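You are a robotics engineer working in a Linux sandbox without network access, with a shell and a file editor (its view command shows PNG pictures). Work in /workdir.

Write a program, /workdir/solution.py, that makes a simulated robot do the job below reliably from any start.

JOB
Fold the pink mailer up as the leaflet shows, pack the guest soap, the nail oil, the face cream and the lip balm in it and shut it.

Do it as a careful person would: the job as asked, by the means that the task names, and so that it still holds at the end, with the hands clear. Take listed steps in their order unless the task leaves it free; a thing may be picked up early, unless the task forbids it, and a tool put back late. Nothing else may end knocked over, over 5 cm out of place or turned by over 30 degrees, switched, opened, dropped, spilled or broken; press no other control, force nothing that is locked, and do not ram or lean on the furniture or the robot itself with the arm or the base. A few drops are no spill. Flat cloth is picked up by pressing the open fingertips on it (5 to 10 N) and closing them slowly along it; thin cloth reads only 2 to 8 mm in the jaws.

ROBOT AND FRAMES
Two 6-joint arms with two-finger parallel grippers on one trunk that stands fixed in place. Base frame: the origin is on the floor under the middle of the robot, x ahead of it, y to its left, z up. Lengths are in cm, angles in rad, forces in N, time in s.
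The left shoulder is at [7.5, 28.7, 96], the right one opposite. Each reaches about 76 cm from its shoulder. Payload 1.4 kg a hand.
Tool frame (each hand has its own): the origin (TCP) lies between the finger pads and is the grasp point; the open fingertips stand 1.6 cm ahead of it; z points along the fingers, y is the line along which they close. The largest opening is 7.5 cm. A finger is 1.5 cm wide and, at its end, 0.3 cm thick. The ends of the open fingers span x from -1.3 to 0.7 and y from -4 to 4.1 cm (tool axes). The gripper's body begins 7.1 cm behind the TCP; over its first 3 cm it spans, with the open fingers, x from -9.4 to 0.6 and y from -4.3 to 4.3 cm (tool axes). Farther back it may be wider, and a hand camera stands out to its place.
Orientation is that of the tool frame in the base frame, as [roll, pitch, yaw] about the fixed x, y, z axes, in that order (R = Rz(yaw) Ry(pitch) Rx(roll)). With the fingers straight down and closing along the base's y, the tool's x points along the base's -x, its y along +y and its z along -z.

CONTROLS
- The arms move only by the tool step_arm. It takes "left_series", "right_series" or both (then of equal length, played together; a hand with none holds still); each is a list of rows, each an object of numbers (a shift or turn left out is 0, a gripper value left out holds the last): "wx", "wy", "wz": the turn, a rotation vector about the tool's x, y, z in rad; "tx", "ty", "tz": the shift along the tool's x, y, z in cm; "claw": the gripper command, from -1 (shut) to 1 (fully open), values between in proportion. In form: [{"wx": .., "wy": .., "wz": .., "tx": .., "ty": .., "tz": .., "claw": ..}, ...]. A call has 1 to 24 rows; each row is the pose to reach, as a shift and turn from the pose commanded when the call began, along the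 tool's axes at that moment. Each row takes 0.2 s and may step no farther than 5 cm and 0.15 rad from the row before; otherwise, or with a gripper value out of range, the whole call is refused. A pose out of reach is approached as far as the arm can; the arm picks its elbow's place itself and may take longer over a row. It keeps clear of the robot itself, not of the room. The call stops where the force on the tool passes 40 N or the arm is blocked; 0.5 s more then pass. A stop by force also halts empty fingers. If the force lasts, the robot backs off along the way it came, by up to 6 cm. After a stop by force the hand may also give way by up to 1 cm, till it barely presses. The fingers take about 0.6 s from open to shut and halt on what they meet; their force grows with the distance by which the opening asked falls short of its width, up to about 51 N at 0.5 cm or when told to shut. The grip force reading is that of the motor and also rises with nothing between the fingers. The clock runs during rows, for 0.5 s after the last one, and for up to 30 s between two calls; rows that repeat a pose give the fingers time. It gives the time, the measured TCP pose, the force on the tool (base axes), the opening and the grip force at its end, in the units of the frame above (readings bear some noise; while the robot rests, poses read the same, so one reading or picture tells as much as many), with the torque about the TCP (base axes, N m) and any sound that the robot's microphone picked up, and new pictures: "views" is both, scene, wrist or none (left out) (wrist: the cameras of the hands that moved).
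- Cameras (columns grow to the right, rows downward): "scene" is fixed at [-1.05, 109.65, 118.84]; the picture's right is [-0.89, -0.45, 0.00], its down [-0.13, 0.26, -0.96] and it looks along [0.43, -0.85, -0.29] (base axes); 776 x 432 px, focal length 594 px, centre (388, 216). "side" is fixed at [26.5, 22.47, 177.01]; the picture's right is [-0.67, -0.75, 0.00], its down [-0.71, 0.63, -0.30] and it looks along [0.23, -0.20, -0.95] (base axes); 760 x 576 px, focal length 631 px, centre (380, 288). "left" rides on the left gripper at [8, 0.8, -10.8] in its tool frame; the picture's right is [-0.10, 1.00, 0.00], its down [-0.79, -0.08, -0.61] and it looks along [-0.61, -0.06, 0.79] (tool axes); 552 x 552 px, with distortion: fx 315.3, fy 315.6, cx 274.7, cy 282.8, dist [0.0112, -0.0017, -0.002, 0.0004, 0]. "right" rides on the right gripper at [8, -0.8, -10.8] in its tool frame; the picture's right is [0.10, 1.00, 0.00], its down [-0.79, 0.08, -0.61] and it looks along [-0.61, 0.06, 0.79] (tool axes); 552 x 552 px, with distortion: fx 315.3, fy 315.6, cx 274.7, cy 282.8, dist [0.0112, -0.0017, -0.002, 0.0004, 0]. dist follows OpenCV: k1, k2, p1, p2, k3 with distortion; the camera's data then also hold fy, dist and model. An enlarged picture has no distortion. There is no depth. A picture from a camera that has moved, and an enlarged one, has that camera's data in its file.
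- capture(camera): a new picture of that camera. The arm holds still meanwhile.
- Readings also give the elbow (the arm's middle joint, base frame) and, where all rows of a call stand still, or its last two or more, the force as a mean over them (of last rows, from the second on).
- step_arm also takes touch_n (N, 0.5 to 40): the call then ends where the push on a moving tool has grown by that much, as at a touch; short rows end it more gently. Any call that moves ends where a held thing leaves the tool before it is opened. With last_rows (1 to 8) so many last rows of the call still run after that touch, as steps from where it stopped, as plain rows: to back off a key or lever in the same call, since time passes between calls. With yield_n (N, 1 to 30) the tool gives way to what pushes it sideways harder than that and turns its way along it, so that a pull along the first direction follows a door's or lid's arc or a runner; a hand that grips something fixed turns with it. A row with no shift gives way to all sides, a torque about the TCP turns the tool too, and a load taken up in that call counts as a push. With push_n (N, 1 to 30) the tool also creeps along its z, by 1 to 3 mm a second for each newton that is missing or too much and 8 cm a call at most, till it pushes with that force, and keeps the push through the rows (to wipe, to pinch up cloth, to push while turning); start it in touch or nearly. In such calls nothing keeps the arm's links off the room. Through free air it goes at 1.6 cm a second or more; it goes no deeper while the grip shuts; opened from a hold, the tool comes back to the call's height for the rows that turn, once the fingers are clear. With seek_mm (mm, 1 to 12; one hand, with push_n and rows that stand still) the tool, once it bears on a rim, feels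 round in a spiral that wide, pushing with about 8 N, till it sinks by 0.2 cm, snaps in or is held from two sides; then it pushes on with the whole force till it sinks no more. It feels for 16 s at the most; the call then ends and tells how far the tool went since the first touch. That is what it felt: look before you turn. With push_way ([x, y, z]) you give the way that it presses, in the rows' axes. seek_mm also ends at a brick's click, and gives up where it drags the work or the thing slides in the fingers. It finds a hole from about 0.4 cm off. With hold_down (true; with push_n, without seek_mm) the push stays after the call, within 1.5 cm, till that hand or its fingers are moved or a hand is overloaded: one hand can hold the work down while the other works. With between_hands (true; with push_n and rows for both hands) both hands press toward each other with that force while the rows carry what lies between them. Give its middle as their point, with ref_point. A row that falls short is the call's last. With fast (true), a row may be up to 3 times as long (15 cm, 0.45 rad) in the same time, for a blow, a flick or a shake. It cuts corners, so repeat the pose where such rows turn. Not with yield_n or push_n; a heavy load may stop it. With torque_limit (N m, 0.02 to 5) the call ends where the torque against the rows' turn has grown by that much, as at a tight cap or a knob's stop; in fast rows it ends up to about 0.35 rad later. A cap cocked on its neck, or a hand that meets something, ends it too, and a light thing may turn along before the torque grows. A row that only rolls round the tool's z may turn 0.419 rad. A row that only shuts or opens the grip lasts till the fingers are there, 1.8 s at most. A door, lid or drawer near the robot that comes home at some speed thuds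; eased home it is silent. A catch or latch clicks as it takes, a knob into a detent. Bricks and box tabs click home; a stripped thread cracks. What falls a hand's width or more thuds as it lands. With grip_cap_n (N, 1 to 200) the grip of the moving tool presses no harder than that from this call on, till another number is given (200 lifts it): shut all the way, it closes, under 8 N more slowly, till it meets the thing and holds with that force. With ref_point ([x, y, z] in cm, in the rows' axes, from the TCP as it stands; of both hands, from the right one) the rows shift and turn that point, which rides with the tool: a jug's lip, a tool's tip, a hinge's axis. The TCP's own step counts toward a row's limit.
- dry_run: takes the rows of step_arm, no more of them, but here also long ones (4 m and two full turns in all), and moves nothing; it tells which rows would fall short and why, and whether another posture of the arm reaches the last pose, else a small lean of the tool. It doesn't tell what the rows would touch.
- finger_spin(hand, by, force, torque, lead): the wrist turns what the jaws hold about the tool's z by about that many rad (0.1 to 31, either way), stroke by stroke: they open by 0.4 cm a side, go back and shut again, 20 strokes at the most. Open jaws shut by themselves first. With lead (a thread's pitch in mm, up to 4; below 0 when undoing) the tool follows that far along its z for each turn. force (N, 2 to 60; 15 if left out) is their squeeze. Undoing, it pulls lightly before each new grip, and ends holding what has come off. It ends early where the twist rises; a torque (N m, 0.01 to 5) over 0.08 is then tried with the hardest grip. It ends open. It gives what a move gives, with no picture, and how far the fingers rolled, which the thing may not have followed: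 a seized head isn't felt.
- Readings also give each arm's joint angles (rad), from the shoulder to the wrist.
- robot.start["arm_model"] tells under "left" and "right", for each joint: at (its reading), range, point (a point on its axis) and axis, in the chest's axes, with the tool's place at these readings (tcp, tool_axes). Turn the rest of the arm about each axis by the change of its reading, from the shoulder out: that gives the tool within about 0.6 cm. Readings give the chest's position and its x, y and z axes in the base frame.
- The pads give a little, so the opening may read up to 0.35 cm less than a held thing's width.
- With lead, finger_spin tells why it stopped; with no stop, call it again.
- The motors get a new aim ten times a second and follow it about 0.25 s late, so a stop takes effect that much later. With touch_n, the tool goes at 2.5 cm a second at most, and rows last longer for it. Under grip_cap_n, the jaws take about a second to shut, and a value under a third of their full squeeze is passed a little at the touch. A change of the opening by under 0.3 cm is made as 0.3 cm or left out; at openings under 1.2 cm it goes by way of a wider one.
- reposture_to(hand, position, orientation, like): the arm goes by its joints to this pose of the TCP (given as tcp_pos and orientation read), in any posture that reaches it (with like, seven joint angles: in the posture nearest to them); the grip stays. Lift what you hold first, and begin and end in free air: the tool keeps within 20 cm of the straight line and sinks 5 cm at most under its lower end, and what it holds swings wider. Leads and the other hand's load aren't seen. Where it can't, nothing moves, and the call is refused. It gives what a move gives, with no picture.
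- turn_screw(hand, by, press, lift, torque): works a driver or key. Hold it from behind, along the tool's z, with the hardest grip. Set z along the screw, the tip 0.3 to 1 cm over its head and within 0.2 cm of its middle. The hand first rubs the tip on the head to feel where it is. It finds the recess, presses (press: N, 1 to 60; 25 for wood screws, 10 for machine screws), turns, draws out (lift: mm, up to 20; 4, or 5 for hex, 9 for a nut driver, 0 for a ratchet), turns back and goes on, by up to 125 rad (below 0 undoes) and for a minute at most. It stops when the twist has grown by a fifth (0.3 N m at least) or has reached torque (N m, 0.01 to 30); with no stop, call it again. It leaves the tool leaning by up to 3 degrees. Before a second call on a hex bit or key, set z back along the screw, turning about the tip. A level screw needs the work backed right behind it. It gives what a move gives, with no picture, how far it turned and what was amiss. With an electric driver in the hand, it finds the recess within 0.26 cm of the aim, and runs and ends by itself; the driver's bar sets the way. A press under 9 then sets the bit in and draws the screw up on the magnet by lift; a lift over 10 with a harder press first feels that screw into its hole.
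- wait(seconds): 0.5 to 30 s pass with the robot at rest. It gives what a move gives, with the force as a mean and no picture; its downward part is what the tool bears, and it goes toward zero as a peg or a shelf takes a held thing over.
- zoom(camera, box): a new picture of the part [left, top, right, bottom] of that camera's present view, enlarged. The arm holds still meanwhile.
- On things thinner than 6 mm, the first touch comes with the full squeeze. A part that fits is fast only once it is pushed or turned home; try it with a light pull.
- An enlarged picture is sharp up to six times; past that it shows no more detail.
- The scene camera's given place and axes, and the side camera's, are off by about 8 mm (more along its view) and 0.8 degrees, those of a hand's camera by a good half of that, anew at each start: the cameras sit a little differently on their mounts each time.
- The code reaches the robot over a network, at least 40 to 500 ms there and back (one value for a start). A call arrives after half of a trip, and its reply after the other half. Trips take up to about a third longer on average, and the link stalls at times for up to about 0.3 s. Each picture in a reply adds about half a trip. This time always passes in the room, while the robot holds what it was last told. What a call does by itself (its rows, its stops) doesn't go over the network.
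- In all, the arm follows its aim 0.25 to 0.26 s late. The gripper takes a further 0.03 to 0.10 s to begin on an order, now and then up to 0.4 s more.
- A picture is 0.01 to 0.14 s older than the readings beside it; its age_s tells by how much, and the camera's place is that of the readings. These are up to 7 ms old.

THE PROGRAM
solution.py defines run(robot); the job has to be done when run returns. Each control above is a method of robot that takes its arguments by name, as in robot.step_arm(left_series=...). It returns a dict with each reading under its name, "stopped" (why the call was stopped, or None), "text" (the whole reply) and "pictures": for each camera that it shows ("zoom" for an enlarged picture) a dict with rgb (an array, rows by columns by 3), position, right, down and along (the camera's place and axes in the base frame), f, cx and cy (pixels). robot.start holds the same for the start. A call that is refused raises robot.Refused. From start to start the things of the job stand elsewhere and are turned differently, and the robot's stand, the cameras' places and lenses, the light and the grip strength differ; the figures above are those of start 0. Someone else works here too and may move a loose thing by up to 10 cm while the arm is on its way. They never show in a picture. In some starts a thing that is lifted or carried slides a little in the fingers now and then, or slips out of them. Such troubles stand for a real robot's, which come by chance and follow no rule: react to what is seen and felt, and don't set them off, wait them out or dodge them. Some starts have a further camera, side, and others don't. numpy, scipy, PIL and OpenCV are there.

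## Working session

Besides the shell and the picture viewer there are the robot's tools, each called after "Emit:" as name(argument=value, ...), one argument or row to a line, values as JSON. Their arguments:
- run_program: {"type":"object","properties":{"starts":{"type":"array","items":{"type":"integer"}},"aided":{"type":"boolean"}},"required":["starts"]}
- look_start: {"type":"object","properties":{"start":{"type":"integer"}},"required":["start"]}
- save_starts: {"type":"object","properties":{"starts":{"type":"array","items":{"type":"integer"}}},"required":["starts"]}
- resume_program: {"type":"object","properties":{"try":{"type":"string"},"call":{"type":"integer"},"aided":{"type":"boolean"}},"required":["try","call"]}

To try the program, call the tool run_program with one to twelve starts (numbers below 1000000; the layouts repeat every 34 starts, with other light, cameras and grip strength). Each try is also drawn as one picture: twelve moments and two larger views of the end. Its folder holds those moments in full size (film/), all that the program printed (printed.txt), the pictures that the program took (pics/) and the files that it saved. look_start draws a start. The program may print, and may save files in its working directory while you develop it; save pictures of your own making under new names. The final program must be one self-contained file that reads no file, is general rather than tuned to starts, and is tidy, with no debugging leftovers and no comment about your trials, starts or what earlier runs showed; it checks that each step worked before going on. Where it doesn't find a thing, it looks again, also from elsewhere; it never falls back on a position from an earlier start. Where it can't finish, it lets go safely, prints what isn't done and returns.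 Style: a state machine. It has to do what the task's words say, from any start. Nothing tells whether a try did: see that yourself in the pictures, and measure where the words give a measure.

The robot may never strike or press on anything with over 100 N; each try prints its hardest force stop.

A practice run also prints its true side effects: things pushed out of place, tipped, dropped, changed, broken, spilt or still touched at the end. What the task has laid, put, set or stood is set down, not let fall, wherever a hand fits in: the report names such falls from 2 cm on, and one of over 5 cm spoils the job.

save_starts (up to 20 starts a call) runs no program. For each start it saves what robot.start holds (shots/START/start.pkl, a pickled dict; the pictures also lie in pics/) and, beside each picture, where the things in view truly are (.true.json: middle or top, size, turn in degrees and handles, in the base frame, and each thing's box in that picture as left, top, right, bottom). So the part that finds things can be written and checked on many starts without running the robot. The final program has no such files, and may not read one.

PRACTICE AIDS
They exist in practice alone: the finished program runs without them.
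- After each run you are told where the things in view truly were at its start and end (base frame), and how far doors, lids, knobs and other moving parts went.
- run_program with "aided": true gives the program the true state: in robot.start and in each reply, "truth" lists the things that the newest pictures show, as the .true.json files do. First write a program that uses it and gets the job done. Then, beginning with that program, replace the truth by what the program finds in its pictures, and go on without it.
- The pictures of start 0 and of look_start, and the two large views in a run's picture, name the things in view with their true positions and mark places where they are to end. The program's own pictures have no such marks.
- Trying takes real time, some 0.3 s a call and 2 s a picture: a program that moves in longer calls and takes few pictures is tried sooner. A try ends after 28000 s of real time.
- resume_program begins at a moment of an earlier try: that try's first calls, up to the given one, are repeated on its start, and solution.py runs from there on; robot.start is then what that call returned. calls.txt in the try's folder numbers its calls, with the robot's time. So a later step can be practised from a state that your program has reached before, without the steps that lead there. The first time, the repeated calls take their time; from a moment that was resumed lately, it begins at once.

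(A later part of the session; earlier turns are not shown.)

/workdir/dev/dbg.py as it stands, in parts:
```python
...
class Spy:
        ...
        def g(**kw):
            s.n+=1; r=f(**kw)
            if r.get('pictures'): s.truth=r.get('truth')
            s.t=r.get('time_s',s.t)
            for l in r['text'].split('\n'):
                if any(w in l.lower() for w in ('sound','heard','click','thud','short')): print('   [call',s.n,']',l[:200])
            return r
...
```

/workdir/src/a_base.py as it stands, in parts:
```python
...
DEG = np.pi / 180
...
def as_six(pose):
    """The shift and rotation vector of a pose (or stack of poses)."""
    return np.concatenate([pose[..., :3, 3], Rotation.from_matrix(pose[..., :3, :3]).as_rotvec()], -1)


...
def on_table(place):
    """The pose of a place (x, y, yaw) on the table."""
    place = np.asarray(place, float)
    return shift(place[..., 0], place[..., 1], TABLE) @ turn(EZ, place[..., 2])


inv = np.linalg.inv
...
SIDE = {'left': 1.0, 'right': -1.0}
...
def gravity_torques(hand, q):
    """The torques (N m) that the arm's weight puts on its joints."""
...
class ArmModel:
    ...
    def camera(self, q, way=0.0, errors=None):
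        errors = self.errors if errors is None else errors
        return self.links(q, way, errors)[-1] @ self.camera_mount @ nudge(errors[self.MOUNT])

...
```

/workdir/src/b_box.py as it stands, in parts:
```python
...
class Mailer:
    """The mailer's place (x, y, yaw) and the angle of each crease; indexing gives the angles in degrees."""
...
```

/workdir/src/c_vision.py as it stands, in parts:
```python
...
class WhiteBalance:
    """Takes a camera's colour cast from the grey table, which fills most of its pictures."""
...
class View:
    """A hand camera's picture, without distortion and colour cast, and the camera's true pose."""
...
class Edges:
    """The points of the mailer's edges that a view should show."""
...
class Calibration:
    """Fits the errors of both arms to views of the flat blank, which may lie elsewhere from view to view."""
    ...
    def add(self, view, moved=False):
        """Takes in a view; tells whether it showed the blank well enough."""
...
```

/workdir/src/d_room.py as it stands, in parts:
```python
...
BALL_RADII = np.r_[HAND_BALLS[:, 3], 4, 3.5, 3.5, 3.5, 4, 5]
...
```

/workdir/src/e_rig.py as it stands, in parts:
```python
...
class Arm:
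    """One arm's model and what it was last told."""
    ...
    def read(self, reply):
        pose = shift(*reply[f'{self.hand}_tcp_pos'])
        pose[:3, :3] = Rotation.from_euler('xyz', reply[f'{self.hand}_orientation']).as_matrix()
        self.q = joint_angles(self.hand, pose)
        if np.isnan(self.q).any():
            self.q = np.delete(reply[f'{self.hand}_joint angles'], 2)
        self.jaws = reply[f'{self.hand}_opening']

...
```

Emit:
run_program(
  starts=[4,5,12,15,18,20],
  aided=true,
)

```text
start 4: the program ran to its end; ended at 129 s after 73 calls; force stops 0; side effects: none; picture: runs/012_start4/film.png
truly, at the start (base frame, cm): pink mailer middle [42.2, 14.6, 74.1], turned -95.0 degrees; guest soap middle [43.9, -30.7, 75.6], turned 105.0 degrees; pink mailer inside top [42.6, 14.6, 74.3], turned -95.0 degrees; nail oil middle [51.5, -20.0, 75.8], turned 105.0 degrees; face cream middle [41.7, -22.2, 75.9], turned 105.0 degrees; lip balm middle [53.7, -28.4, 75.4], turned 105.0 degrees; pink mailer front wall middle [33.7, 15.3, 74.1], turned to 0.0 degrees (shut 90.0, open 0.0); pink mailer right front ear middle [32.9, 3.8, 74.1], turned to -0.0 degrees (shut 90.0, open 0.0); pink mailer right outer wall middle [41.3, 2.4, 74.1], turned to -0.0 degrees (shut 90.0, open 0.0); pink mailer right wall top middle [41.0, -0.9, 74.1], turned to 0.0 degrees (shut 90.0, open 0.0); pink mailer left front ear middle [34.8, 26.7, 74.1], turned to -0.0 degrees (shut 90.0, open 0.0); pink mailer right inner wall middle [40.7, -4.0, 74.1], turned to 0.0 degrees (shut 90.0, open 0.0); pink mailer back wall middle [50.8, 13.9, 74.1], turned to -0.0 degrees (shut 90.0, open 0.0); pink mailer right back ear middle [49.7, 2.5, 74.1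], turned to 0.0 degrees (shut 90.0, open 0.0); pink mailer left outer wall middle [43.2, 26.8, 74.1], turned to -0.0 degrees (shut 90.0, open 0.0); pink mailer left wall top middle [43.5, 30.0, 74.1], turned to 0.0 degrees (shut 90.0, open 0.0)
truly, at the end (base frame, cm): pink mailer middle [40.9, 14.5, 74.1], turned -95.0 degrees; guest soap middle [43.9, -30.7, 75.6], turned 105.0 degrees; pink mailer inside top [41.3, 14.5, 74.3], turned -95.0 degrees; nail oil middle [51.5, -20.0, 75.8], turned 105.0 degrees; face cream middle [41.7, -22.2, 75.9], turned 105.0 degrees; lip balm middle [53.7, -28.4, 75.4], turned 105.0 degrees; pink mailer front wall middle [32.4, 15.2, 74.2], turned to 0.0 degrees (shut 90.0, open 0.0); pink mailer left front ear middle [33.4, 26.6, 74.2], turned to 0.0 degrees (shut 90.0, open 0.0); pink mailer right front ear middle [31.6, 3.8, 74.2], turned to 0.0 degrees (shut 90.0, open 0.0); pink mailer left outer wall middle [41.8, 26.7, 74.2], turned to 0.0 degrees (shut 90.0, open 0.0); pink mailer right outer wall middle [39.9, 2.3, 74.2], turned to 0.0 degrees (shut 90.0, open 0.0); pink mailer left wall top middle [42.1, 30.0, 74.2], turned to -0.0 degrees (shut 90.0, open 0.0); pink mailer back wall middle [49.4, 13.8, 74.1], turned to -0.0 degrees (shut 90.0, open 0.0); pink mailer right wall top middle [39.6, -0.9, 74.2], turned to -0.0 degrees (shut 90.0, open 0.0); pink mailer left inner wall middle [42.4, 33.1, 74.2], turned to -0.0 degrees (shut 90.0, open 0.0); pink mailer left back ear middle [50.2, 25.3, 74.2], turned to 0.0 degrees (shut 90.0, open 0.0)
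truly, parts that move: pink mailer front wall turns from 90 (shut) to 0 (open) degrees: 0 at the start, 0 to 0 on the way, 0 at the end; pink mailer right front ear turns from 90 (shut) to 0 (open) degrees: -0 at the start, -0 to -0 on the way, 0 at the end; pink mailer right outer wall turns from 90 (shut) to 0 (open) degrees: -0 at the start, -0 to -0 on the way, 0 at the end; pink mailer right wall top turns from 90 (shut) to 0 (open) degrees: 0 at the start, 0 to 0 on the way, -0 at the end; pink mailer left front ear turns from 90 (shut) to 0 (open) degrees: -0 at the start, -0 to -0 on the way, 0 at the end; pink mailer right inner wall turns from 90 (shut) to 0 (open) degrees: 0 at the start, 0 to 0 on the way, -0 at the end; pink mailer back wall turns from 90 (shut) to 0 (open) degrees: -0 at the start, -0 to -0 on the way, -0 at the end; pink mailer right back ear turns from 90 (shut) to 0 (open) degrees: 0 at the start, 0 to 0 on the way, 0 at the end
true (42.24 14.58 -4.6)
True
left far 32 476
  True 5 (41.17 14.48 -4.6) track [0.03 0.19 0.06]
  True 11 (40.72 14.73 -4.7) track [ 0.06 -0.03  0.06]
  True 17 (40.78 14.50 -4.6) track [-0.12 -0.11 -0.16]
  True 23 (40.82 14.46 -4.7) track [-0.15  0.18 -0.04]
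  True 30 (40.82 14.45 -4.8) track [ 0.   -0.    0.12]
  True 35 (40.82 14.43 -4.9) track [0.11 0.01 0.13]
  True 37 (40.83 14.44 -4.8) track [-0.04 -0.09  0.04]
  True 49 (40.88 14.39 -5.0) track [-0.1   0.15 -0.3 ]
left lags [0.22 0.78 0.49 0.57 0.58 0.46] [0.13 0.25 0.52 0.47 0.07 0.27] 
 z [-0.    1.22  0.3   1.02 -0.28  0.92 -0.   -0.68 -0.47 -0.13  0.12  0.    0.    0.09  0.01 -0.19  0.43  0.    0.37 -0.93 -0.23  0.35  0.48 -0.29  0.   -0.   -0.29 -0.25 -0.16  0.    0.69 -1.07 -1.86
  0.23  0.9   0.4 ]
survey True 55
survey True 60
survey True 62
survey True 64
right far 38 443
  True 66 (41.33 14.57 -4.8) track [ 0.28  0.14 -0.26]
  True 68 (41.37 14.58 -4.8) track [-0.04 -0.01 -0.32]
  True 70 (41.38 14.55 -4.7) track [-0.13 -0.05 -0.24]
  True 72 (41.34 14.51 -4.7) track [ 0.01 -0.1  -0.16]
  True 77 (41.33 14.57 -4.7) track [-0.08 -0.14 -0.38]
  True 83 (41.30 14.57 -4.7) track [-0.15  0.07 -0.16]
  True 84 (41.29 14.56 -4.7) track [-0.12 -0.14 -0.4 ]
  True 86 (41.30 14.56 -4.7) track [-0.11 -0.03 -0.29]
  True 94 (41.33 14.59 -4.7) track [-0.12 -0.06  0.05]
right lags [0.23 0.94 0.78 0.9  0.52 0.47] [0.08 0.47 0.69 0.57 0.11 0.23] 
 z [-0.31  0.48  0.16  0.38 -0.43 -0.51  0.    0.42  0.05  0.1  -0.   -0.    0.    0.03  0.01  0.03  0.3  -0.    0.45 -0.15 -0.38  0.06 -0.16 -0.14 -0.37 -0.08 -0.73  0.8  -0.58 -0.23 -0.55 -0.01  1.03
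 -0.14  0.35  0.3 ]
touch right 30 [-0.2  -0.07  0.32] [-0.2  -0.1  -0.13] [-0.04  0.09 -0.08] [ 0.03  0.18 -0.17] [ 0.2   0.47 -0.25]
touch left 20 [0.02 0.08 0.45] [ 0.1   0.06 -0.03] [ 0.1   0.07 -0.09] [ 0.07  0.07 -0.16] [ 0.09  0.05 -0.23]
[ 2.42 -0.61  1.15]
slid (-1.38 -0.12 -0.0) true (40.86 14.52 -4.6) est (39.95 14.46 -4.7) 128.4

start 5: the program ran to its end; ended at 149 s after 70 calls; force stops 0; side effects: none; picture: runs/012_start5/film.png
truly, at the start (base frame, cm): pink mailer middle [48.5, 15.6, 74.1], turned -142.0 degrees; guest soap middle [42.3, -21.0, 75.6], turned -36.0 degrees; pink mailer inside top [48.8, 15.3, 74.3], turned -142.0 degrees; nail oil middle [43.2, -34.0, 75.8], turned -36.0 degrees; face cream middle [49.3, -26.1, 75.9], turned -36.0 degrees; lip balm middle [36.2, -28.9, 75.4], turned -36.0 degrees; pink mailer right inner wall middle [33.7, 4.2, 74.1], turned to 0.0 degrees (shut 90.0, open 0.0); pink mailer right wall top middle [36.2, 6.1, 74.1], turned to 0.0 degrees (shut 90.0, open 0.0); pink mailer right outer wall middle [38.8, 8.1, 74.1], turned to -0.0 degrees (shut 90.0, open 0.0); pink mailer right front ear middle [34.3, 15.2, 74.1], turned to -0.0 degrees (shut 90.0, open 0.0); pink mailer right back ear middle [44.6, 1.9, 74.1], turned to 0.0 degrees (shut 90.0, open 0.0); gift goods board middle [42.8, -27.5, 74.3], turned -36.0 degrees; pink mailer front wall middle [43.3, 22.3, 74.1], turned to 0.0 degrees (shut 90.0, open 0.0); pink mailer right lid wing middle [50.7, -4.2, 74.1], turned to 0.0 degrees (shut 90.0, open 0.0); pink mailer back wall middle [53.7, 8.8, 74.1], turned to -0.0 degrees (shut 90.0, open 0.0); pink mailer lid middle [58.9, 2.2, 74.1], turned to -0.0 degrees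 (shut 90.0, open 0.0)
truly, at the end (base frame, cm): pink mailer middle [47.0, 16.0, 74.1], turned -141.0 degrees; guest soap middle [42.3, -21.0, 75.6], turned -36.0 degrees; pink mailer inside top [47.2, 15.7, 74.3], turned -141.0 degrees; nail oil middle [43.2, -34.0, 75.8], turned -36.0 degrees; face cream middle [49.3, -26.1, 75.9], turned -36.0 degrees; lip balm middle [36.2, -28.9, 75.4], turned -36.0 degrees; pink mailer front wall middle [41.7, 22.7, 74.2], turned to 0.0 degrees (shut 90.0, open 0.0); pink mailer right front ear middle [32.8, 15.4, 74.2], turned to 0.0 degrees (shut 90.0, open 0.0); pink mailer left front ear middle [50.7, 29.8, 74.2], turned to 0.0 degrees (shut 90.0, open 0.0); pink mailer right outer wall middle [37.4, 8.4, 74.2], turned to 0.0 degrees (shut 90.0, open 0.0); pink mailer left outer wall middle [56.6, 23.7, 74.2], turned to 0.0 degrees (shut 90.0, open 0.0); pink mailer right wall top middle [34.9, 6.4, 74.2], turned to -0.0 degrees (shut 90.0, open 0.0); pink mailer back wall middle [52.3, 9.3, 74.1], turned to -0.0 degrees (shut 90.0, open 0.0); pink mailer left wall top middle [59.1, 25.7, 74.2], turned to 0.0 degrees (shut 90.0, open 0.0); pink mailer right inner wall middle [32.4, 4.4, 74.2], turned to -0.0 degrees (shut 90.0, open 0.0); pink mailer right back ear middle [43.3, 2.3, 74.2], turned to 0.0 degrees (shut 90.0, open 0.0)
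truly, parts that move: pink mailer right inner wall turns from 90 (shut) to 0 (open) degrees: 0 at the start, 0 to 0 on the way, -0 at the end; pink mailer right wall top turns from 90 (shut) to 0 (open) degrees: 0 at the start, 0 to 0 on the way, -0 at the end; pink mailer right outer wall turns from 90 (shut) to 0 (open) degrees: -0 at the start, -0 to -0 on the way, 0 at the end; pink mailer right front ear turns from 90 (shut) to 0 (open) degrees: -0 at the start, -0 to -0 on the way, 0 at the end; pink mailer right back ear turns from 90 (shut) to 0 (open) degrees: 0 at the start, 0 to 0 on the way, 0 at the end; pink mailer front wall turns from 90 (shut) to 0 (open) degrees: 0 at the start, 0 to 0 on the way, 0 at the end; pink mailer right lid wing turns from 90 (shut) to 0 (open) degrees: 0 at the start, 0 to 0 on the way, 0 at the end; pink mailer back wall turns from 90 (shut) to 0 (open) degrees: -0 at the start, -0 to -0 on the way, -0 at the end
true (48.53 15.59 -52.5)
True
left far 32 411
  True 3 (47.23 16.10 -52.1) track [-0.18  0.36 -0.02]
  True 3 (47.41 16.14 -52.0) track [-0.32 -0.14  0.01]
  True 5 (47.62 16.17 -51.9) track [-0.03  0.01  0.17]
  True 11 (47.67 16.14 -52.0) track [-0.03  0.07 -0.03]
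  True 12 (47.66 16.14 -52.0) track [ 0.02  0.14 -0.06]
  True 14 (47.68 16.11 -52.0) track [ 0.03  0.03 -0.02]
  True 20 (47.67 16.12 -51.9) track [-0.09  0.07 -0.23]
  True 20 (47.68 16.12 -51.9) track [ 0.12 -0.04  0.08]
left lags [0.19 0.82 0.38 0.56 0.47 0.27] [0.14 0.34 0.54 0.36 0.11 0.17] 
 z [-0.    0.25  0.6   0.52  0.72  0.04 -0.   -0.17  0.04 -0.22 -0.05  0.    0.    0.02  0.03 -0.14 -0.08 -0.    0.17 -0.2   0.    0.19  0.06 -0.16  0.   -0.   -0.36 -0.07 -0.12  0.   -0.28 -0.05  1.33
  0.53 -0.35 -0.28]
survey True 21
survey True 24
survey True 26
survey True 27
right far 32 203
  True 28 (47.71 15.88 -52.0) track [-0.1   0.14 -0.14]
  True 33 (47.69 15.74 -52.4) track [-0.22 -0.19 -0.1 ]
  True 35 (47.66 15.70 -52.3) track [-0.09  0.04 -0.16]
  False 35 (47.66 15.70 -52.3) track [-0.15  0.04 -0.08]
  True 37 (47.68 15.78 -52.3) track [-0.08 -0.    0.13]
  True 41 (47.70 15.77 -52.4) track [-0.05 -0.11 -0.23]
  True 54 (47.68 15.78 -52.3) track [-0.2  -0.12 -0.54]
  True 57 (47.68 15.77 -52.3) track [-0.19 -0.14 -0.42]
  True 62 (47.68 15.77 -52.3) track [-0.03 -0.07  0.06]
right lags [0.12 1.04 0.6  0.58 0.47 0.25] [0.1  0.19 0.52 0.39 0.12 0.11] 
 z [ 0.64  0.23 -0.06  0.6   0.54  0.82 -0.   -0.45  0.43 -0.25 -0.04  0.   -0.    0.02 -0.    0.03 -0.65 -0.    0.   -0.16  0.15 -0.6   0.46 -0.33 -0.06  0.17 -0.9   0.35 -0.2   0.48  0.08 -0.    1.02
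 -0.95  0.58  0.79]
touch right 40 [-0.12 -0.04  0.28] [-0.1  -0.02 -0.11] [ 0.03  0.16 -0.12] [ 0.12  0.3  -0.13] [ 0.48  0.71 -0.25]
touch left 20 [ 0.03 -0.23  0.59] [-0.01 -0.1   0.12] [ 0.06 -0.22 -0.09] [ 0.06 -0.21 -0.13] [ 0.04 -0.21 -0.25]
[ 2.02 -0.45  1.14]
slid (-1.51 0.45 0.9) true (47.00 16.00 -51.5) est (46.17 16.21 -51.4) 148.3

start 12: the program ran to its end; ended at 121 s after 73 calls; force stops 0; side effects: none; picture: runs/012_start12/film.png
truly, at the start (base frame, cm): pink mailer middle [42.7, 6.5, 74.1], turned -107.0 degrees; guest soap middle [44.8, -35.4, 75.6], turned -140.0 degrees; pink mailer inside top [43.0, 6.4, 74.3], turned -107.0 degrees; nail oil middle [31.9, -33.1, 75.8], turned -140.0 degrees; face cream middle [38.1, -41.0, 75.9], turned -140.0 degrees; lip balm middle [38.6, -27.5, 75.4], turned -140.0 degrees; pink mailer right front ear middle [31.2, -1.9, 74.1], turned to -0.0 degrees (shut 90.0, open 0.0); pink mailer front wall middle [34.5, 9.1, 74.1], turned to 0.0 degrees (shut 90.0, open 0.0); gift goods board middle [38.4, -34.2, 74.3], turned -140.0 degrees; pink mailer right outer wall middle [39.0, -5.2, 74.1], turned to -0.0 degrees (shut 90.0, open 0.0); pink mailer right wall top middle [38.0, -8.2, 74.1], turned to 0.0 degrees (shut 90.0, open 0.0); pink mailer right inner wall middle [37.1, -11.3, 74.1], turned to 0.0 degrees (shut 90.0, open 0.0); pink mailer right back ear middle [47.2, -6.9, 74.1], turned to 0.0 degrees (shut 90.0, open 0.0); pink mailer left front ear middle [38.1, 20.0, 74.1], turned to -0.0 degrees (shut 90.0, open 0.0); pink mailer back wall middle [50.8, 4.0, 74.1], turned to -0.0 degrees (shut 90.0, open 0.0); pink mailer left outer wall middle [46.3, 18.2,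 74.1], turned to -0.0 degrees (shut 90.0, open 0.0)
truly, at the end (base frame, cm): pink mailer middle [41.0, 6.2, 74.2], turned -107.0 degrees; guest soap middle [44.8, -35.4, 75.6], turned -140.0 degrees; pink mailer inside top [41.4, 6.1, 74.3], turned -107.0 degrees; nail oil middle [31.9, -33.1, 75.8], turned -140.0 degrees; face cream middle [38.1, -41.0, 75.9], turned -140.0 degrees; lip balm middle [38.6, -27.5, 75.4], turned -140.0 degrees; pink mailer left front ear middle [36.3, 19.6, 74.2], turned to 0.0 degrees (shut 90.0, open 0.0); pink mailer left outer wall middle [44.5, 18.0, 74.2], turned to 0.0 degrees (shut 90.0, open 0.0); pink mailer front wall middle [32.9, 8.7, 74.2], turned to 0.0 degrees (shut 90.0, open 0.0); pink mailer left wall top middle [45.5, 21.1, 74.2], turned to -0.0 degrees (shut 90.0, open 0.0); pink mailer left inner wall middle [46.4, 24.1, 74.2], turned to -0.0 degrees (shut 90.0, open 0.0); pink mailer left back ear middle [52.4, 14.8, 74.2], turned to 0.0 degrees (shut 90.0, open 0.0); pink mailer back wall middle [49.2, 3.8, 74.1], turned to -0.0 degrees (shut 90.0, open 0.0); pink mailer right front ear middle [29.7, -2.3, 74.2], turned to 0.0 degrees (shut 90.0, open 0.0); pink mailer right outer wall middle [37.5, -5.5, 74.2], turned to 0.0 degrees (shut 90.0, open 0.0); pink mailer left lid wing middle [60.3, 11.2, 74.2], turned to 0.0 degrees (shut 90.0, open 0.0)
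truly, parts that move: pink mailer right front ear turns from 90 (shut) to 0 (open) degrees: -0 at the start, -0 to -0 on the way, 0 at the end; pink mailer front wall turns from 90 (shut) to 0 (open) degrees: 0 at the start, 0 to 0 on the way, 0 at the end; pink mailer right outer wall turns from 90 (shut) to 0 (open) degrees: -0 at the start, -0 to -0 on the way, 0 at the end; pink mailer right wall top turns from 90 (shut) to 0 (open) degrees: 0 at the start, 0 to 0 on the way, -0 at the end; pink mailer right inner wall turns from 90 (shut) to 0 (open) degrees: 0 at the start, 0 to 0 on the way, -0 at the end; pink mailer right back ear turns from 90 (shut) to 0 (open) degrees: 0 at the start, 0 to 0 on the way, 0 at the end; pink mailer left front ear turns from 90 (shut) to 0 (open) degrees: -0 at the start, -0 to -0 on the way, 0 at the end; pink mailer back wall turns from 90 (shut) to 0 (open) degrees: -0 at the start, -0 to -0 on the way, -0 at the end
true (42.66 6.50 -17.3)
True
left far 32 384
  True 5 (44.07 6.44 -17.1) track [-0.32  0.22 -0.03]
  True 9 (43.30 6.87 -17.1) track [-0.29 -0.15 -0.24]
  True 10 (43.34 6.94 -17.0) track [-0.13  0.2  -0.65]
  True 11 (43.38 6.93 -17.0) track [ 0.09 -0.04 -0.03]
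  True 12 (43.38 6.93 -17.0) track [ 0.01  0.13 -0.1 ]
  True 13 (43.35 6.94 -16.9) track [-0.04  0.09  0.07]
  True 16 (43.32 6.95 -16.9) track [-0.11  0.01 -0.13]
  True 20 (43.34 6.93 -17.0) track [-0.   -0.04 -0.05]
left lags [0.27 0.85 0.69 0.55 0.6  0.26] [0.11 0.39 0.59 0.32 0.11 0.16] 
 z [-0.    0.64 -0.31 -0.58  1.02  1.43 -0.   -0.05  0.25 -0.18 -0.07  0.   -0.    0.05 -0.01  0.07  0.07  0.    0.16  0.1  -0.46  0.47  0.36 -0.41  0.    0.   -0.2  -0.29 -0.04  0.    0.41  0.17 -2.02
 -0.12  0.45 -0.11]
survey True 22
survey True 25
survey False 25
survey True 27
right far 32 261
  True 29 (42.98 6.70 -17.2) track [-0.07  0.04 -0.08]
  True 32 (43.14 6.56 -17.2) track [-0.09  0.04  0.3 ]
  True 34 (43.32 6.63 -17.3) track [-0.17 -0.01 -0.45]
  True 35 (43.30 6.64 -17.3) track [-0.3  -0.07 -0.14]
  True 40 (43.23 6.62 -17.3) track [ 0.03 -0.03  0.11]
  True 41 (43.23 6.62 -17.3) track [-0.16 -0.07 -0.42]
  True 42 (43.23 6.61 -17.3) track [-0.1   0.08  0.09]
  True 47 (43.24 6.63 -17.3) track [-0.15 -0.08 -0.06]
  True 50 (43.21 6.62 -17.3) track [-0.32 -0.23 -0.34]
right lags [0.26 0.89 0.54 0.67 0.46 0.42] [0.08 0.37 0.48 0.22 0.14 0.11] 
 z [ 0.5   0.12  0.22 -0.84  0.17 -0.6   0.    0.17  0.06 -0.15 -0.1   0.    0.    0.01  0.01  0.13 -0.35  0.    0.37  0.27 -0.17  0.09  0.3  -0.34  0.    0.25 -0.25  0.4   0.    0.38 -0.2   0.91  0.97
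 -0.58  0.24  0.08]
touch right 20 [-0.14  0.12  0.46] [-0.22  0.04 -0.09] [-0.22  0.05 -0.11] [-0.22  0.05 -0.12] [-0.21  0.04 -0.18]
touch left 20 [-0.33 -0.02  0.35] [-0.27  0.   -0.07] [-0.3  -0.05 -0.1 ] [-0.3  -0.04 -0.12] [-0.31 -0.08 -0.18]
[ 1.83 -0.54  1.16]
slid (-1.64 -0.29 0.8) true (41.00 6.24 -16.8) est (41.58 6.33 -16.5) 121.2

start 15: the program ran to its end; ended at 124 s after 72 calls; force stops 0; side effects: none; picture: runs/012_start15/film.png
truly, at the start (base frame, cm): pink mailer middle [35.4, 8.7, 74.1], turned -89.0 degrees; guest soap middle [44.9, -35.0, 75.6], turned 157.0 degrees; pink mailer inside top [35.8, 8.7, 74.3], turned -89.0 degrees; nail oil middle [41.0, -22.5, 75.8], turned 157.0 degrees; face cream middle [36.9, -31.6, 75.9], turned 157.0 degrees; lip balm middle [49.1, -25.8, 75.4], turned 157.0 degrees; pink mailer front wall middle [26.9, 8.5, 74.1], turned to 0.0 degrees (shut 90.0, open 0.0); pink mailer right front ear middle [27.3, -3.0, 74.1], turned to -0.0 degrees (shut 90.0, open 0.0); gift goods board middle [43.0, -28.7, 74.3], turned 157.0 degrees; pink mailer right outer wall middle [35.8, -3.5, 74.1], turned to -0.0 degrees (shut 90.0, open 0.0); pink mailer right wall top middle [35.8, -6.8, 74.1], turned to 0.0 degrees (shut 90.0, open 0.0); pink mailer left front ear middle [26.7, 20.0, 74.1], turned to -0.0 degrees (shut 90.0, open 0.0); pink mailer right inner wall middle [35.9, -9.9, 74.1], turned to 0.0 degrees (shut 90.0, open 0.0); pink mailer back wall middle [44.0, 8.9, 74.1], turned to -0.0 degrees (shut 90.0, open 0.0); pink mailer left outer wall middle [35.1, 21.0, 74.1], turned to -0.0 degrees (shut 90.0, open 0.0); pink mailer right back ear middle [44.2, -2.5, 74.1], turned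 to 0.0 degrees (shut 90.0, open 0.0)
truly, at the end (base frame, cm): pink mailer middle [34.3, 8.2, 74.2], turned -88.0 degrees; guest soap middle [44.9, -35.0, 75.6], turned 157.0 degrees; pink mailer inside top [34.7, 8.2, 74.3], turned -88.0 degrees; nail oil middle [41.0, -22.5, 75.8], turned 157.0 degrees; face cream middle [36.9, -31.6, 75.9], turned 157.0 degrees; lip balm middle [49.1, -25.8, 75.4], turned 157.0 degrees; pink mailer left inner wall middle [33.8, 26.8, 74.2], turned to -0.0 degrees (shut 90.0, open 0.0); pink mailer left wall top middle [33.9, 23.6, 74.2], turned to -0.0 degrees (shut 90.0, open 0.0); pink mailer left outer wall middle [34.0, 20.4, 74.2], turned to 0.0 degrees (shut 90.0, open 0.0); pink mailer left back ear middle [42.4, 19.9, 74.2], turned to 0.0 degrees (shut 90.0, open 0.0); pink mailer left front ear middle [25.6, 19.4, 74.2], turned to 0.0 degrees (shut 90.0, open 0.0); pink mailer left lid wing middle [51.1, 19.0, 74.2], turned to 0.0 degrees (shut 90.0, open 0.0); pink mailer back wall middle [42.9, 8.4, 74.2], turned to -0.0 degrees (shut 90.0, open 0.0); pink mailer front wall middle [25.8, 7.9, 74.2], turned to 0.0 degrees (shut 90.0, open 0.0); pink mailer lid middle [51.3, 8.7, 74.2], turned to 0.0 degrees (shut 90.0, open 0.0); pink mailer tuck flap middle [59.3, 8.9, 74.1], turned to 0.0 degrees (shut 90.0, open 0.0)
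truly, parts that move: pink mailer front wall turns from 90 (shut) to 0 (open) degrees: 0 at the start, 0 to 0 on the way, 0 at the end; pink mailer right front ear turns from 90 (shut) to 0 (open) degrees: -0 at the start, -0 to -0 on the way, 0 at the end; pink mailer right outer wall turns from 90 (shut) to 0 (open) degrees: -0 at the start, -0 to -0 on the way, 0 at the end; pink mailer right wall top turns from 90 (shut) to 0 (open) degrees: 0 at the start, 0 to 0 on the way, -0 at the end; pink mailer left front ear turns from 90 (shut) to 0 (open) degrees: -0 at the start, -0 to -0 on the way, 0 at the end; pink mailer right inner wall turns from 90 (shut) to 0 (open) degrees: 0 at the start, 0 to 0 on the way, -0 at the end; pink mailer back wall turns from 90 (shut) to 0 (open) degrees: -0 at the start, -0 to -0 on the way, -0 at the end; pink mailer left outer wall turns from 90 (shut) to 0 (open) degrees: -0 at the start, -0 to -0 on the way, 0 at the end
true (35.44 8.72 1.5)
True
left far 32 485
  True 2 (34.53 9.03 1.3) track [ 0.06  0.21 -0.07]
  True 3 (34.73 8.72 1.3) track [ 0.03  0.11 -0.25]
  True 4 (34.75 8.71 1.4) track [0.01 0.06 0.08]
  True 5 (34.71 8.71 1.4) track [-0.01 -0.06  0.23]
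  True 8 (34.72 8.70 1.4) track [-0.11  0.   -0.13]
  True 12 (34.80 8.64 1.3) track [-0.04  0.07  0.  ]
  True 13 (34.79 8.64 1.3) track [-0.02 -0.01  0.12]
  True 16 (34.79 8.65 1.4) track [0.06 0.06 0.08]
left lags [0.28 0.76 0.5  0.61 0.61 0.4 ] [0.12 0.23 0.18 0.23 0.1  0.14] 
 z [-0.    0.25 -0.2   0.49 -0.18 -0.39 -0.   -0.17  0.27 -0.03  0.11 -0.    0.    0.02 -0.01  0.52  0.02 -0.   -0.03  0.09 -0.3   0.04  0.15 -0.08  0.   -0.   -0.45 -0.4   0.45  0.   -0.2  -0.41  0.97
 -0.53  0.02  0.19]
survey True 18
survey True 20
survey False 20
survey True 21
right far 32 329
  True 27 (34.27 8.49 1.4) track [-0.19 -0.16 -0.07]
  True 33 (34.54 8.27 1.1) track [ 0.38  0.29 -0.17]
  True 94 (34.50 8.47 0.8) track [-0.03  0.02 -0.13]
  True 108 (34.55 8.50 0.9) track [ 0.03 -0.25 -0.02]
  True 128 (34.55 8.56 1.1) track [-0.12 -0.14 -0.08]
  True 152 (34.47 8.58 1.0) track [-0.01 -0.07 -0.29]
  False 152 (34.47 8.58 1.0) track [-0.   -0.08 -0.05]
  True 170 (34.48 8.59 1.1) track [ 0.14 -0.01 -0.17]
  True 197 (34.45 8.55 1.1) track [-0.17  0.05  0.  ]
right lags [0.22 0.84 0.68 0.76 0.37 0.38] [0.1  0.29 0.35 0.37 0.15 0.18] 
 z [ 0.42  1.12 -0.81  1.76  1.48  1.28  0.   -0.35 -0.85  0.77 -0.29 -0.   -0.    0.08 -0.03 -1.5  -0.23  0.   -0.43  1.62  0.33  1.14  1.02 -0.66  0.21 -0.13 -0.3   0.84  1.    0.32 -0.04  0.8   0.85
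  0.25 -0.7  -0.27]
touch right 20 [-0.14 -0.11  0.33] [-0.14 -0.07  0.09] [-0.14 -0.06  0.05] [-0.12 -0.06  0.  ] [-0.13 -0.05 -0.07]
touch left 20 [0.01 0.2  0.41] [-0.03  0.22 -0.07] [-0.04  0.22 -0.12] [-0.03  0.22 -0.13] [-0.03  0.2  -0.24]
[ 2.43 -0.73  1.23]
slid (-1.09 -0.70 0.2) true (34.34 8.17 1.5) est (33.35 7.85 1.2) 123.9

start 18: the program ran to its end; ended at 134 s after 71 calls; force stops 0; side effects: none; picture: runs/012_start18/film.png
truly, at the start (base frame, cm): pink mailer middle [33.6, 25.7, 74.1], turned -81.0 degrees; guest soap middle [31.3, -7.9, 75.6], turned 0.0 degrees; pink mailer inside top [34.0, 25.8, 74.3], turned -81.0 degrees; nail oil middle [39.7, -17.9, 75.8], turned 0.0 degrees; face cream middle [40.0, -7.9, 75.9], turned 0.0 degrees; lip balm middle [31.0, -17.9, 75.4], turned 0.0 degrees; pink mailer right outer wall middle [35.5, 13.6, 74.1], turned to -0.0 degrees (shut 90.0, open 0.0); pink mailer right wall top middle [36.1, 10.4, 74.1], turned to 0.0 degrees (shut 90.0, open 0.0); pink mailer right back ear middle [43.7, 15.7, 74.1], turned to 0.0 degrees (shut 90.0, open 0.0); pink mailer right front ear middle [27.1, 13.0, 74.1], turned to -0.0 degrees (shut 90.0, open 0.0); pink mailer back wall middle [42.1, 27.1, 74.1], turned to -0.0 degrees (shut 90.0, open 0.0); pink mailer front wall middle [25.2, 24.4, 74.1], turned to 0.0 degrees (shut 90.0, open 0.0); gift goods board middle [35.5, -12.9, 74.3], turned 0.0 degrees; pink mailer right inner wall middle [36.6, 7.3, 74.1], turned to 0.0 degrees (shut 90.0, open 0.0); pink mailer right lid wing middle [52.1, 18.2, 74.1], turned to 0.0 degrees (shut 90.0, open 0.0); pink mailer lid middle [50.3, 28.4, 74.1], turned to -0.0 degrees (shut 90.0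, open 0.0)
truly, at the end (base frame, cm): pink mailer middle [32.4, 25.6, 74.2], turned -80.0 degrees; guest soap middle [31.3, -7.9, 75.6], turned 0.0 degrees; pink mailer inside top [32.8, 25.7, 74.3], turned -80.0 degrees; nail oil middle [39.7, -17.9, 75.8], turned 0.0 degrees; face cream middle [40.0, -7.9, 75.9], turned 0.0 degrees; lip balm middle [31.0, -17.9, 75.4], turned 0.0 degrees; pink mailer right front ear middle [26.1, 12.9, 74.2], turned to 0.0 degrees (shut 90.0, open 0.0); pink mailer front wall middle [24.0, 24.2, 74.2], turned to 0.0 degrees (shut 90.0, open 0.0); pink mailer right outer wall middle [34.5, 13.6, 74.2], turned to -0.0 degrees (shut 90.0, open 0.0); pink mailer right wall top middle [35.1, 10.4, 74.2], turned to 0.0 degrees (shut 90.0, open 0.0); pink mailer right inner wall middle [35.6, 7.3, 74.2], turned to -0.0 degrees (shut 90.0, open 0.0); pink mailer right back ear middle [42.7, 15.8, 74.2], turned to 0.0 degrees (shut 90.0, open 0.0); pink mailer left front ear middle [22.1, 35.5, 74.2], turned to 0.0 degrees (shut 90.0, open 0.0); pink mailer back wall middle [40.8, 27.1, 74.2], turned to 0.0 degrees (shut 90.0, open 0.0); pink mailer left outer wall middle [30.3, 37.7, 74.2], turned to 0.0 degrees (shut 90.0, open 0.0); pink mailer left wall top middle [29.7, 40.9, 74.2], turned to 0.0 degrees (shut 90.0, open 0.0)
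truly, parts that move: pink mailer right outer wall turns from 90 (shut) to 0 (open) degrees: -0 at the start, -0 to -0 on the way, -0 at the end; pink mailer right wall top turns from 90 (shut) to 0 (open) degrees: 0 at the start, 0 to 0 on the way, 0 at the end; pink mailer right back ear turns from 90 (shut) to 0 (open) degrees: 0 at the start, 0 to 0 on the way, 0 at the end; pink mailer right front ear turns from 90 (shut) to 0 (open) degrees: -0 at the start, -0 to -0 on the way, 0 at the end; pink mailer back wall turns from 90 (shut) to 0 (open) degrees: -0 at the start, -0 to -0 on the way, 0 at the end; pink mailer front wall turns from 90 (shut) to 0 (open) degrees: 0 at the start, 0 to 0 on the way, 0 at the end; pink mailer right inner wall turns from 90 (shut) to 0 (open) degrees: 0 at the start, 0 to 0 on the way, -0 at the end; pink mailer right lid wing turns from 90 (shut) to 0 (open) degrees: 0 at the start, 0 to 0 on the way, 0 at the end
true (33.60 25.70 9.2)
True
left far 32 565
  True 5 (32.36 25.29 8.8) track [0.07 0.04 0.13]
  True 8 (32.54 25.38 8.7) track [0.1  0.04 0.22]
  True 9 (32.60 25.38 8.6) track [-0.06 -0.06  0.  ]
  True 11 (32.56 25.34 8.6) track [0.01 0.07 0.17]
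  True 15 (32.61 25.39 8.7) track [-0.08 -0.06 -0.06]
  True 18 (32.69 25.36 8.5) track [0.01 0.09 0.19]
  True 19 (32.70 25.36 8.5) track [-0.2  -0.02  0.22]
  True 21 (32.73 25.34 8.5) track [ 0.03 -0.06 -0.03]
left lags [0.24 0.7  0.6  0.54 0.61 0.44] [0.2  0.26 0.22 0.26 0.2  0.19] 
 z [-0.    1.04  0.31  0.41 -0.8   0.25 -0.    0.15  0.1  -0.17 -0.13 -0.    0.    0.07  0.01  0.31 -0.47  0.    0.07  0.06 -0.3   0.5   0.67  0.37 -0.   -0.   -0.42 -0.08 -0.89  0.   -0.3  -0.98  1.88
  0.17 -0.14 -0.14]
survey False 21
survey True 23
survey True 26
survey True 30
right far 38 286
  True 32 (32.75 25.28 8.5) track [-0.04 -0.09  0.01]
  True 36 (32.78 25.28 8.7) track [-0.1  -0.16 -0.2 ]
  True 39 (32.90 25.16 8.6) track [-0.13 -0.17 -0.3 ]
   [call 34 ] right hand out of reach, approached as far as the arm can: row 2 (row 2: the arm would meet the other arm; short by 0.4 cm and 0.017 rad)
  True 39 (32.90 25.15 8.6) track [ 1.58 -1.11 -1.53]
  True 41 (32.81 25.17 8.5) track [ 2.19 -0.32 -3.  ]
  True 42 (32.79 25.17 8.5) track [ 2.67  0.28 -2.88]
   [call 40 ] right hand out of reach, approached as far as the arm can: row 5 (row 5: the arm can't take that pose from this posture; short by 0.3 cm and 0.052 rad)
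  True 240 (32.98 25.56 8.6) track [ 2.57  1.64 -2.68]
   [call 42 ] right hand out of reach, approached as far as the arm can: row 16 (row 16: the arm would meet the robot's body; short by 1.2 cm and 0.052 rad)
  True 306 (32.99 25.45 8.6) track [ 1.31 -1.09 -4.03]
  True 335 (33.00 25.45 8.6) track [ 3.14 -0.49 -5.24]
right lags [0.26 0.86 0.55 0.71 0.41 0.44] [ 3.22  7.59 10.52 15.05  4.56  5.08] 
 z [-0.03  1.37 -2.03  1.56  1.35 -1.16  0.    0.92 -1.9  -2.64  0.6   0.   -0.    0.1  -0.09 -0.01 -0.41 -0.    0.17  0.66  1.93  0.38  0.49  0.7  -0.28 -0.18 -0.41  0.71  0.44 -0.02  0.17  0.03  0.76
 -1.72  0.62  0.2 ]
touch right 40 [ 2.42  1.92 -0.44] [ 2.57  2.2  -0.51] [ 2.79  2.58 -0.54] [ 3.    2.93 -0.61] [ 3.31  3.53 -0.56]
touch left 20 [-0.33  0.05  0.45] [-0.25  0.01 -0.05] [-0.25  0.05 -0.16] [-0.25  0.05 -0.25] [-0.35  0.07 -0.47]
[ 3.08 -0.18  1.04]
slid (-1.14 -0.10 0.9) true (32.40 25.62 9.8) est (31.86 25.35 9.5) 133.8

start 20: the program ran to its end; ended at 115 s after 64 calls; force stops 0; side effects: none; picture: runs/012_start20/film.png
truly, at the start (base frame, cm): pink mailer middle [43.2, 31.1, 74.1], turned -92.0 degrees; guest soap middle [56.4, -8.7, 75.6], turned -173.0 degrees; pink mailer inside top [43.6, 31.1, 74.3], turned -92.0 degrees; nail oil middle [46.8, 0.2, 75.8], turned -173.0 degrees; face cream middle [47.7, -9.8, 75.9], turned -173.0 degrees; lip balm middle [55.4, 1.3, 75.4], turned -173.0 degrees; pink mailer front wall middle [34.6, 31.5, 74.1], turned to 0.0 degrees (shut 90.0, open 0.0); pink mailer right front ear middle [34.3, 20.0, 74.1], turned to -0.0 degrees (shut 90.0, open 0.0); pink mailer right outer wall middle [42.7, 18.9, 74.1], turned to -0.0 degrees (shut 90.0, open 0.0); pink mailer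 right wall top middle [42.5, 15.7, 74.1], turned to 0.0 degrees (shut 90.0, open 0.0); pink mailer back wall middle [51.7, 30.8, 74.1], turned to -0.0 degrees (shut 90.0, open 0.0); pink mailer left front ear middle [35.2, 42.9, 74.1], turned to -0.0 degrees (shut 90.0, open 0.0); pink mailer right back ear middle [51.1, 19.3, 74.1], turned to 0.0 degrees (shut 90.0, open 0.0); pink mailer left outer wall middle [43.6, 43.4, 74.1], turned to -0.0 degrees (shut 90.0, open 0.0); pink mailer right inner wall middle [42.4, 12.5, 74.1], turned to 0.0 degrees (shut 90.0, open 0.0); pink mailer left wall top middle [43.8, 46.6, 74.1], turned to 0.0 degrees (shut 90.0, open 0.0)
truly, at the end (base frame, cm): pink mailer middle [41.2, 31.3, 74.1], turned -91.0 degrees; guest soap middle [56.4, -8.7, 75.6], turned -173.0 degrees; pink mailer inside top [41.6, 31.3, 74.3], turned -91.0 degrees; nail oil middle [46.8, 0.2, 75.8], turned -173.0 degrees; face cream middle [47.7, -9.8, 75.9], turned -173.0 degrees; lip balm middle [55.4, 1.3, 75.4], turned -173.0 degrees; pink mailer front wall middle [32.7, 31.4, 74.2], turned to 0.0 degrees (shut 90.0, open 0.0); pink mailer left front ear middle [32.9, 42.9, 74.2], turned to 0.0 degrees (shut 90.0, open 0.0); pink mailer left outer wall middle [41.3, 43.6, 74.2], turned to 0.0 degrees (shut 90.0, open 0.0); pink mailer right front ear middle [32.7, 19.9, 74.2], turned to 0.0 degrees (shut 90.0, open 0.0); pink mailer left wall top middle [41.4, 46.8, 74.2], turned to -0.0 degrees (shut 90.0, open 0.0); pink mailer back wall middle [49.8, 31.3, 74.1], turned to 0.0 degrees (shut 90.0, open 0.0); pink mailer right outer wall middle [41.1, 19.1, 74.2], turned to 0.0 degrees (shut 90.0, open 0.0); pink mailer left inner wall middle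 [41.4, 50.0, 74.2], turned to -0.0 degrees (shut 90.0, open 0.0); pink mailer left back ear middle [49.7, 42.7, 74.2], turned to 0.0 degrees (shut 90.0, open 0.0); pink mailer right wall top middle [41.1, 15.9, 74.2], turned to 0.0 degrees (shut 90.0, open 0.0)
truly, parts that move: pink mailer front wall turns from 90 (shut) to 0 (open) degrees: 0 at the start, 0 to 0 on the way, 0 at the end; pink mailer right front ear turns from 90 (shut) to 0 (open) degrees: -0 at the start, -0 to -0 on the way, 0 at the end; pink mailer right outer wall turns from 90 (shut) to 0 (open) degrees: -0 at the start, -0 to -0 on the way, 0 at the end; pink mailer right wall top turns from 90 (shut) to 0 (open) degrees: 0 at the start, 0 to 0 on the way, 0 at the end; pink mailer back wall turns from 90 (shut) to 0 (open) degrees: -0 at the start, -0 to -0 on the way, 0 at the end; pink mailer left front ear turns from 90 (shut) to 0 (open) degrees: -0 at the start, -0 to -0 on the way, 0 at the end; pink mailer right back ear turns from 90 (shut) to 0 (open) degrees: 0 at the start, 0 to 0 on the way, 0 at the end; pink mailer left outer wall turns from 90 (shut) to 0 (open) degrees: -0 at the start, -0 to -0 on the way, 0 at the end
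true (43.16 31.14 -2.2)
True
left far 32 469
  True 2 (43.25 31.32 -2.5) track [-0.12 -0.16 -0.18]
  True 6 (43.39 31.32 -2.1) track [ 0.07 -0.05  0.14]
  True 9 (43.36 31.38 -1.9) track [-0.21  0.03 -0.3 ]
  True 11 (43.42 31.42 -1.9) track [-0.15  0.1  -0.04]
  True 13 (43.42 31.38 -1.9) track [0.04 0.02 0.16]
  True 16 (43.40 31.34 -1.9) track [-0.06  0.09 -0.05]
  True 20 (43.41 31.36 -1.9) track [-0.04 -0.05 -0.05]
  True 20 (43.41 31.36 -1.9) track [ 0.04 -0.13 -0.18]
left lags [0.21 0.7  0.49 0.55 0.42 0.44] [0.12 0.38 0.55 0.43 0.15 0.21] 
 z [ 0.    0.68  0.31 -0.64  0.47  0.92 -0.   -0.28  0.2  -0.08 -0.23 -0.   -0.    0.05  0.01  0.22 -0.75  0.   -0.26  0.46  0.18 -0.19  0.24 -0.46  0.    0.   -0.07  0.1  -0.1  -0.    0.1   0.71  0.78
 -1.17 -0.8  -1.08]
survey False 20
survey True 25
survey True 27
survey True 27
right far 45 257
  True 29 (43.60 31.62 -1.8) track [-0.22 -0.06  0.05]
  True 31 (43.53 31.62 -2.0) track [-0.01  0.17  0.17]
  True 34 (43.38 31.47 -2.0) track [ 0.01 -0.12 -0.16]
  True 36 (43.38 31.44 -1.9) track [ 0.17  0.15 -0.11]
  True 39 (43.34 31.41 -1.9) track [ 0.1  -0.04 -0.05]
  True 45 (43.35 31.42 -2.0) track [-0.01 -0.19 -0.12]
  True 47 (43.39 31.47 -1.9) track [-0.06 -0.03  0.16]
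  True 76 (43.36 31.34 -2.0) track [-0.04  0.06 -0.24]
  True 81 (43.35 31.36 -2.0) track [0.11 0.1  0.29]
right lags [0.22 1.07 0.49 0.55 0.61 0.5 ] [0.09 0.32 0.43 0.4  0.16 0.11] 
 z [ 0.06  0.66  0.53 -0.88 -0.51  0.27 -0.    0.48  0.09  0.31 -0.2   0.    0.    0.05  0.02 -0.04 -0.18  0.    0.51  0.03 -0.74  0.57 -0.21 -1.16  0.05 -0.11 -0.46  0.69 -0.82  0.05  0.22 -0.14 -1.69
 -0.43 -0.59 -0.52]
no reach
touch left 20 [-0.18 -0.11  0.43] [-0.21 -0.13 -0.1 ] [-0.2  -0.14 -0.13] [-0.2  -0.13 -0.15] [-0.2  -0.11 -0.18]
[2.64 0.01 1.11]
slid (-1.96 0.23 1.7) true (41.22 31.34 -0.6) est (41.40 31.59 -0.3) 115.2
```

```bash
cd /workdir
cat > dev/off.py <<'EOF'
import glob,sys,time
for f in sorted(glob.glob('/workdir/src/[a-e]_*.py'))+['/workdir/dev/dbg.py']: exec(open(f).read())
def load_view(f,bal=None):
    d=pickle.load(open(f,'rb')); p=dict(d['pic']); p['rgb']=cv2.imdecode(p['rgb'],-1); b=WhiteBalance(); b.counts=d['counts'].copy()
    o=d['other']; v=View(p,b,d['hand'],d['q'],d['way'],d['pose'],(o,BALL_RADII[:len(o)]+.5)); v.d=d; v.name=f.split('/')[-1][4:-4]; return v
def load_views(run,pat='*'): return [load_view(f) for f in sorted(glob.glob(f'/workdir/runs/{run}/view{pat}.pkl'))]
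def models(n=0):
    st=pickle.load(open(f'/workdir/shots/{n}/start.pkl','rb')); return {h:Arm(h,st).model for h in SIDE}
def sheet(ims,cols,name='sheet'):
    ims=[np.clip(i,0,255).astype(np.uint8) for i in ims]; ims+= [0*ims[0]]*(-len(ims)%cols)
    cv2.imwrite(f'/workdir/pics/{name}.png',np.vstack([np.hstack(ims[i:i+cols]) for i in range(0,len(ims),cols)])[...,::-1])
EOF
cat > /tmp/t.py <<'EOF'
exec(open('/workdir/dev/off.py').read())
for n in (15,20):
    V=load_views(f'012_start{n}'); M=models(n); cal=Calibration(M)
    for v in V[:23]:
        v.pose=M[v.hand].camera(v.q,v.way); cal.add(v)
    print(n,cal.misfit)
    for v,P in zip(cal.views,cal.poses):
        if v.hand=='right':
            s=as_six(inv(on_table(cal.places[0])@P)@v.pose); print(v.name,s[:3],s[3:]/DEG,'q',v.q,'g',gravity_torques('right',v.q)[1:5])
EOF
python3 /tmp/t.py
```

```text
15 230.9350149349354
000r [-0.24  0.06 -0.17] [ 0.25  0.03 -0.29] q [0.07 0.2  1.71 1.21 1.56 0.07] g [6.33 4.8  0.03 0.  ]
029r [ 0.01 -0.17  0.05] [-0.17 -0.1  -0.06] q [0.89 0.8  1.18 0.95 1.64 0.25] g [10.53  5.01  0.28 -0.03]
031r [0.32 0.59 0.05] [ 0.12 -0.29  0.07] q [0.41 1.1  0.72 1.43 0.87 0.99] g [11.53  4.65 -0.13  0.26]
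033r [ 0.04 -0.14 -0.01] [ 0.09 -0.09 -0.06] q [0.3  0.71 1.68 0.63 0.67 0.88] g [9.19 4.15 0.15 0.32]
035r [-0.02 -0.    0.01] [0.11 0.06 0.08] q [ 0.65  0.17  2.67 -0.56  1.25  1.5 ] g [4.75 3.46 1.   0.09]
037r [-0.12  0.02  0.01] [0.18 0.13 0.2 ] q [1.2  0.63 1.47 0.87 2.09 1.91] g [ 9.36  4.83  0.23 -0.2 ]
040r [ 0.11 -0.01 -0.04] [-0.25 -0.23 -0.17] q [ 1.19  0.47  1.88  0.4   2.11 -0.57] g [ 8.09  4.63  0.5  -0.19]
044r [-0.18 -0.02  0.03] [-0.12  0.15  0.15] q [ 0.45  0.28  2.32 -0.07  0.96 -1.97] g [6.23 4.14 0.73 0.19]
046r [ 0.12 -0.08 -0.02] [ 0.04  0.1  -0.07] q [ 1.24  1.23  0.61  1.38  2.2  -0.84] g [11.95  4.68 -0.1  -0.24]
20 81.39004993235487
030r [ 0.04 -0.08 -0.01] [ 0.02  0.03 -0.06] q [0.58 0.64 1.54 0.4  0.88 0.27] g [9.72 5.13 0.67 0.22]
032r [-0.02 -0.06 -0.02] [-0.03  0.1   0.03] q [ 1.12  0.41  1.73  0.31  1.84 -0.12] g [ 8.45  5.38  0.85 -0.08]
034r [-0.03  0.16 -0.02] [ 0.06  0.11 -0.01] q [ 1.17  0.87  0.73  1.05  2.01 -0.97] g [11.21  5.3   0.61 -0.15]
036r [ 0.08  0.04 -0.03] [-0.12 -0.03 -0.17] q [ 1.33  0.92  1.42  0.01  2.38 -1.34] g [11.16  5.    0.87 -0.21]
038r [-0.11  0.01  0.02] [-0.06  0.12 -0.06] q [ 0.81  0.56  2.04 -0.46  1.37 -1.36] g [8.61 4.5  1.12 0.04]
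040r [-0.19 -0.11 -0.15] [-0.06  0.19  0.11] q [ 0.51  0.81  1.2   0.52  0.9  -1.85] g [10.98  5.41  0.72  0.21]
043r [-0.03 -0.    0.01] [ 0.   -0.02 -0.03] q [0.58 1.27 0.52 0.89 0.73 0.64] g [12.69  5.32  0.53  0.27]
045r [-0.05  0.02  0.17] [0.06 0.02 0.13] q [1.24 0.94 1.06 0.52 2.06 1.59] g [11.68  5.46  0.76 -0.16]
047r [ 0.02 -0.09  0.  ] [-0.03 -0.11  0.1 ] q [ 0.79  0.55  2.12 -0.53  1.18  1.28] g [8.26 4.23 1.1  0.08]
```

```bash
cd /workdir; cat >> dev/off.py <<'EOF'
def overlay(v,m,k=1):
    im=cv2.resize(np.clip(v.rgb,0,255).astype(np.uint8),None,fx=k,fy=k); e=Edges(m,v)
    for p,o in zip(e.pixel,e.outline): cv2.circle(im,tuple(np.round(((p+.5)*k-.5)*8).astype(int).tolist()),6,(0,255,0) if o else (0,0,255),-1,cv2.LINE_AA,3)
    return im
EOF
cat > /tmp/t.py <<'EOF'
exec(open('/workdir/dev/off.py').read())
n=15
V=load_views(f'012_start{n}'); M=models(n); cal=Calibration(M)
for v in V[:23]:
    v.pose=M[v.hand].camera(v.q,v.way); cal.add(v)
for v,P,W in zip(cal.views,cal.poses,cal.weights):
    s=as_six(inv(on_table(cal.places[0])@P)@v.pose); print(v.name,round(((W@s)**2).sum()),end=', ')
for v in V: v.pose=M[v.hand].camera(v.q,v.way)
sheet([overlay(v,Mailer(cal.places[0]),.8) for v in V[10:18]],4)
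EOF
python3 /tmp/t.py
```

```text
000l 2, 000r 18, 003l 2, 005l 1, 007l 1, 009l 1, 011l 1, 013l 4, 016l 0, 018l 2, 020l 2, 022l 1, 026l 1, 029r 8, 031r 109, 033r 13, 035r 1, 037r 5, 040r 9, 044r 13, 046r 8, 
```

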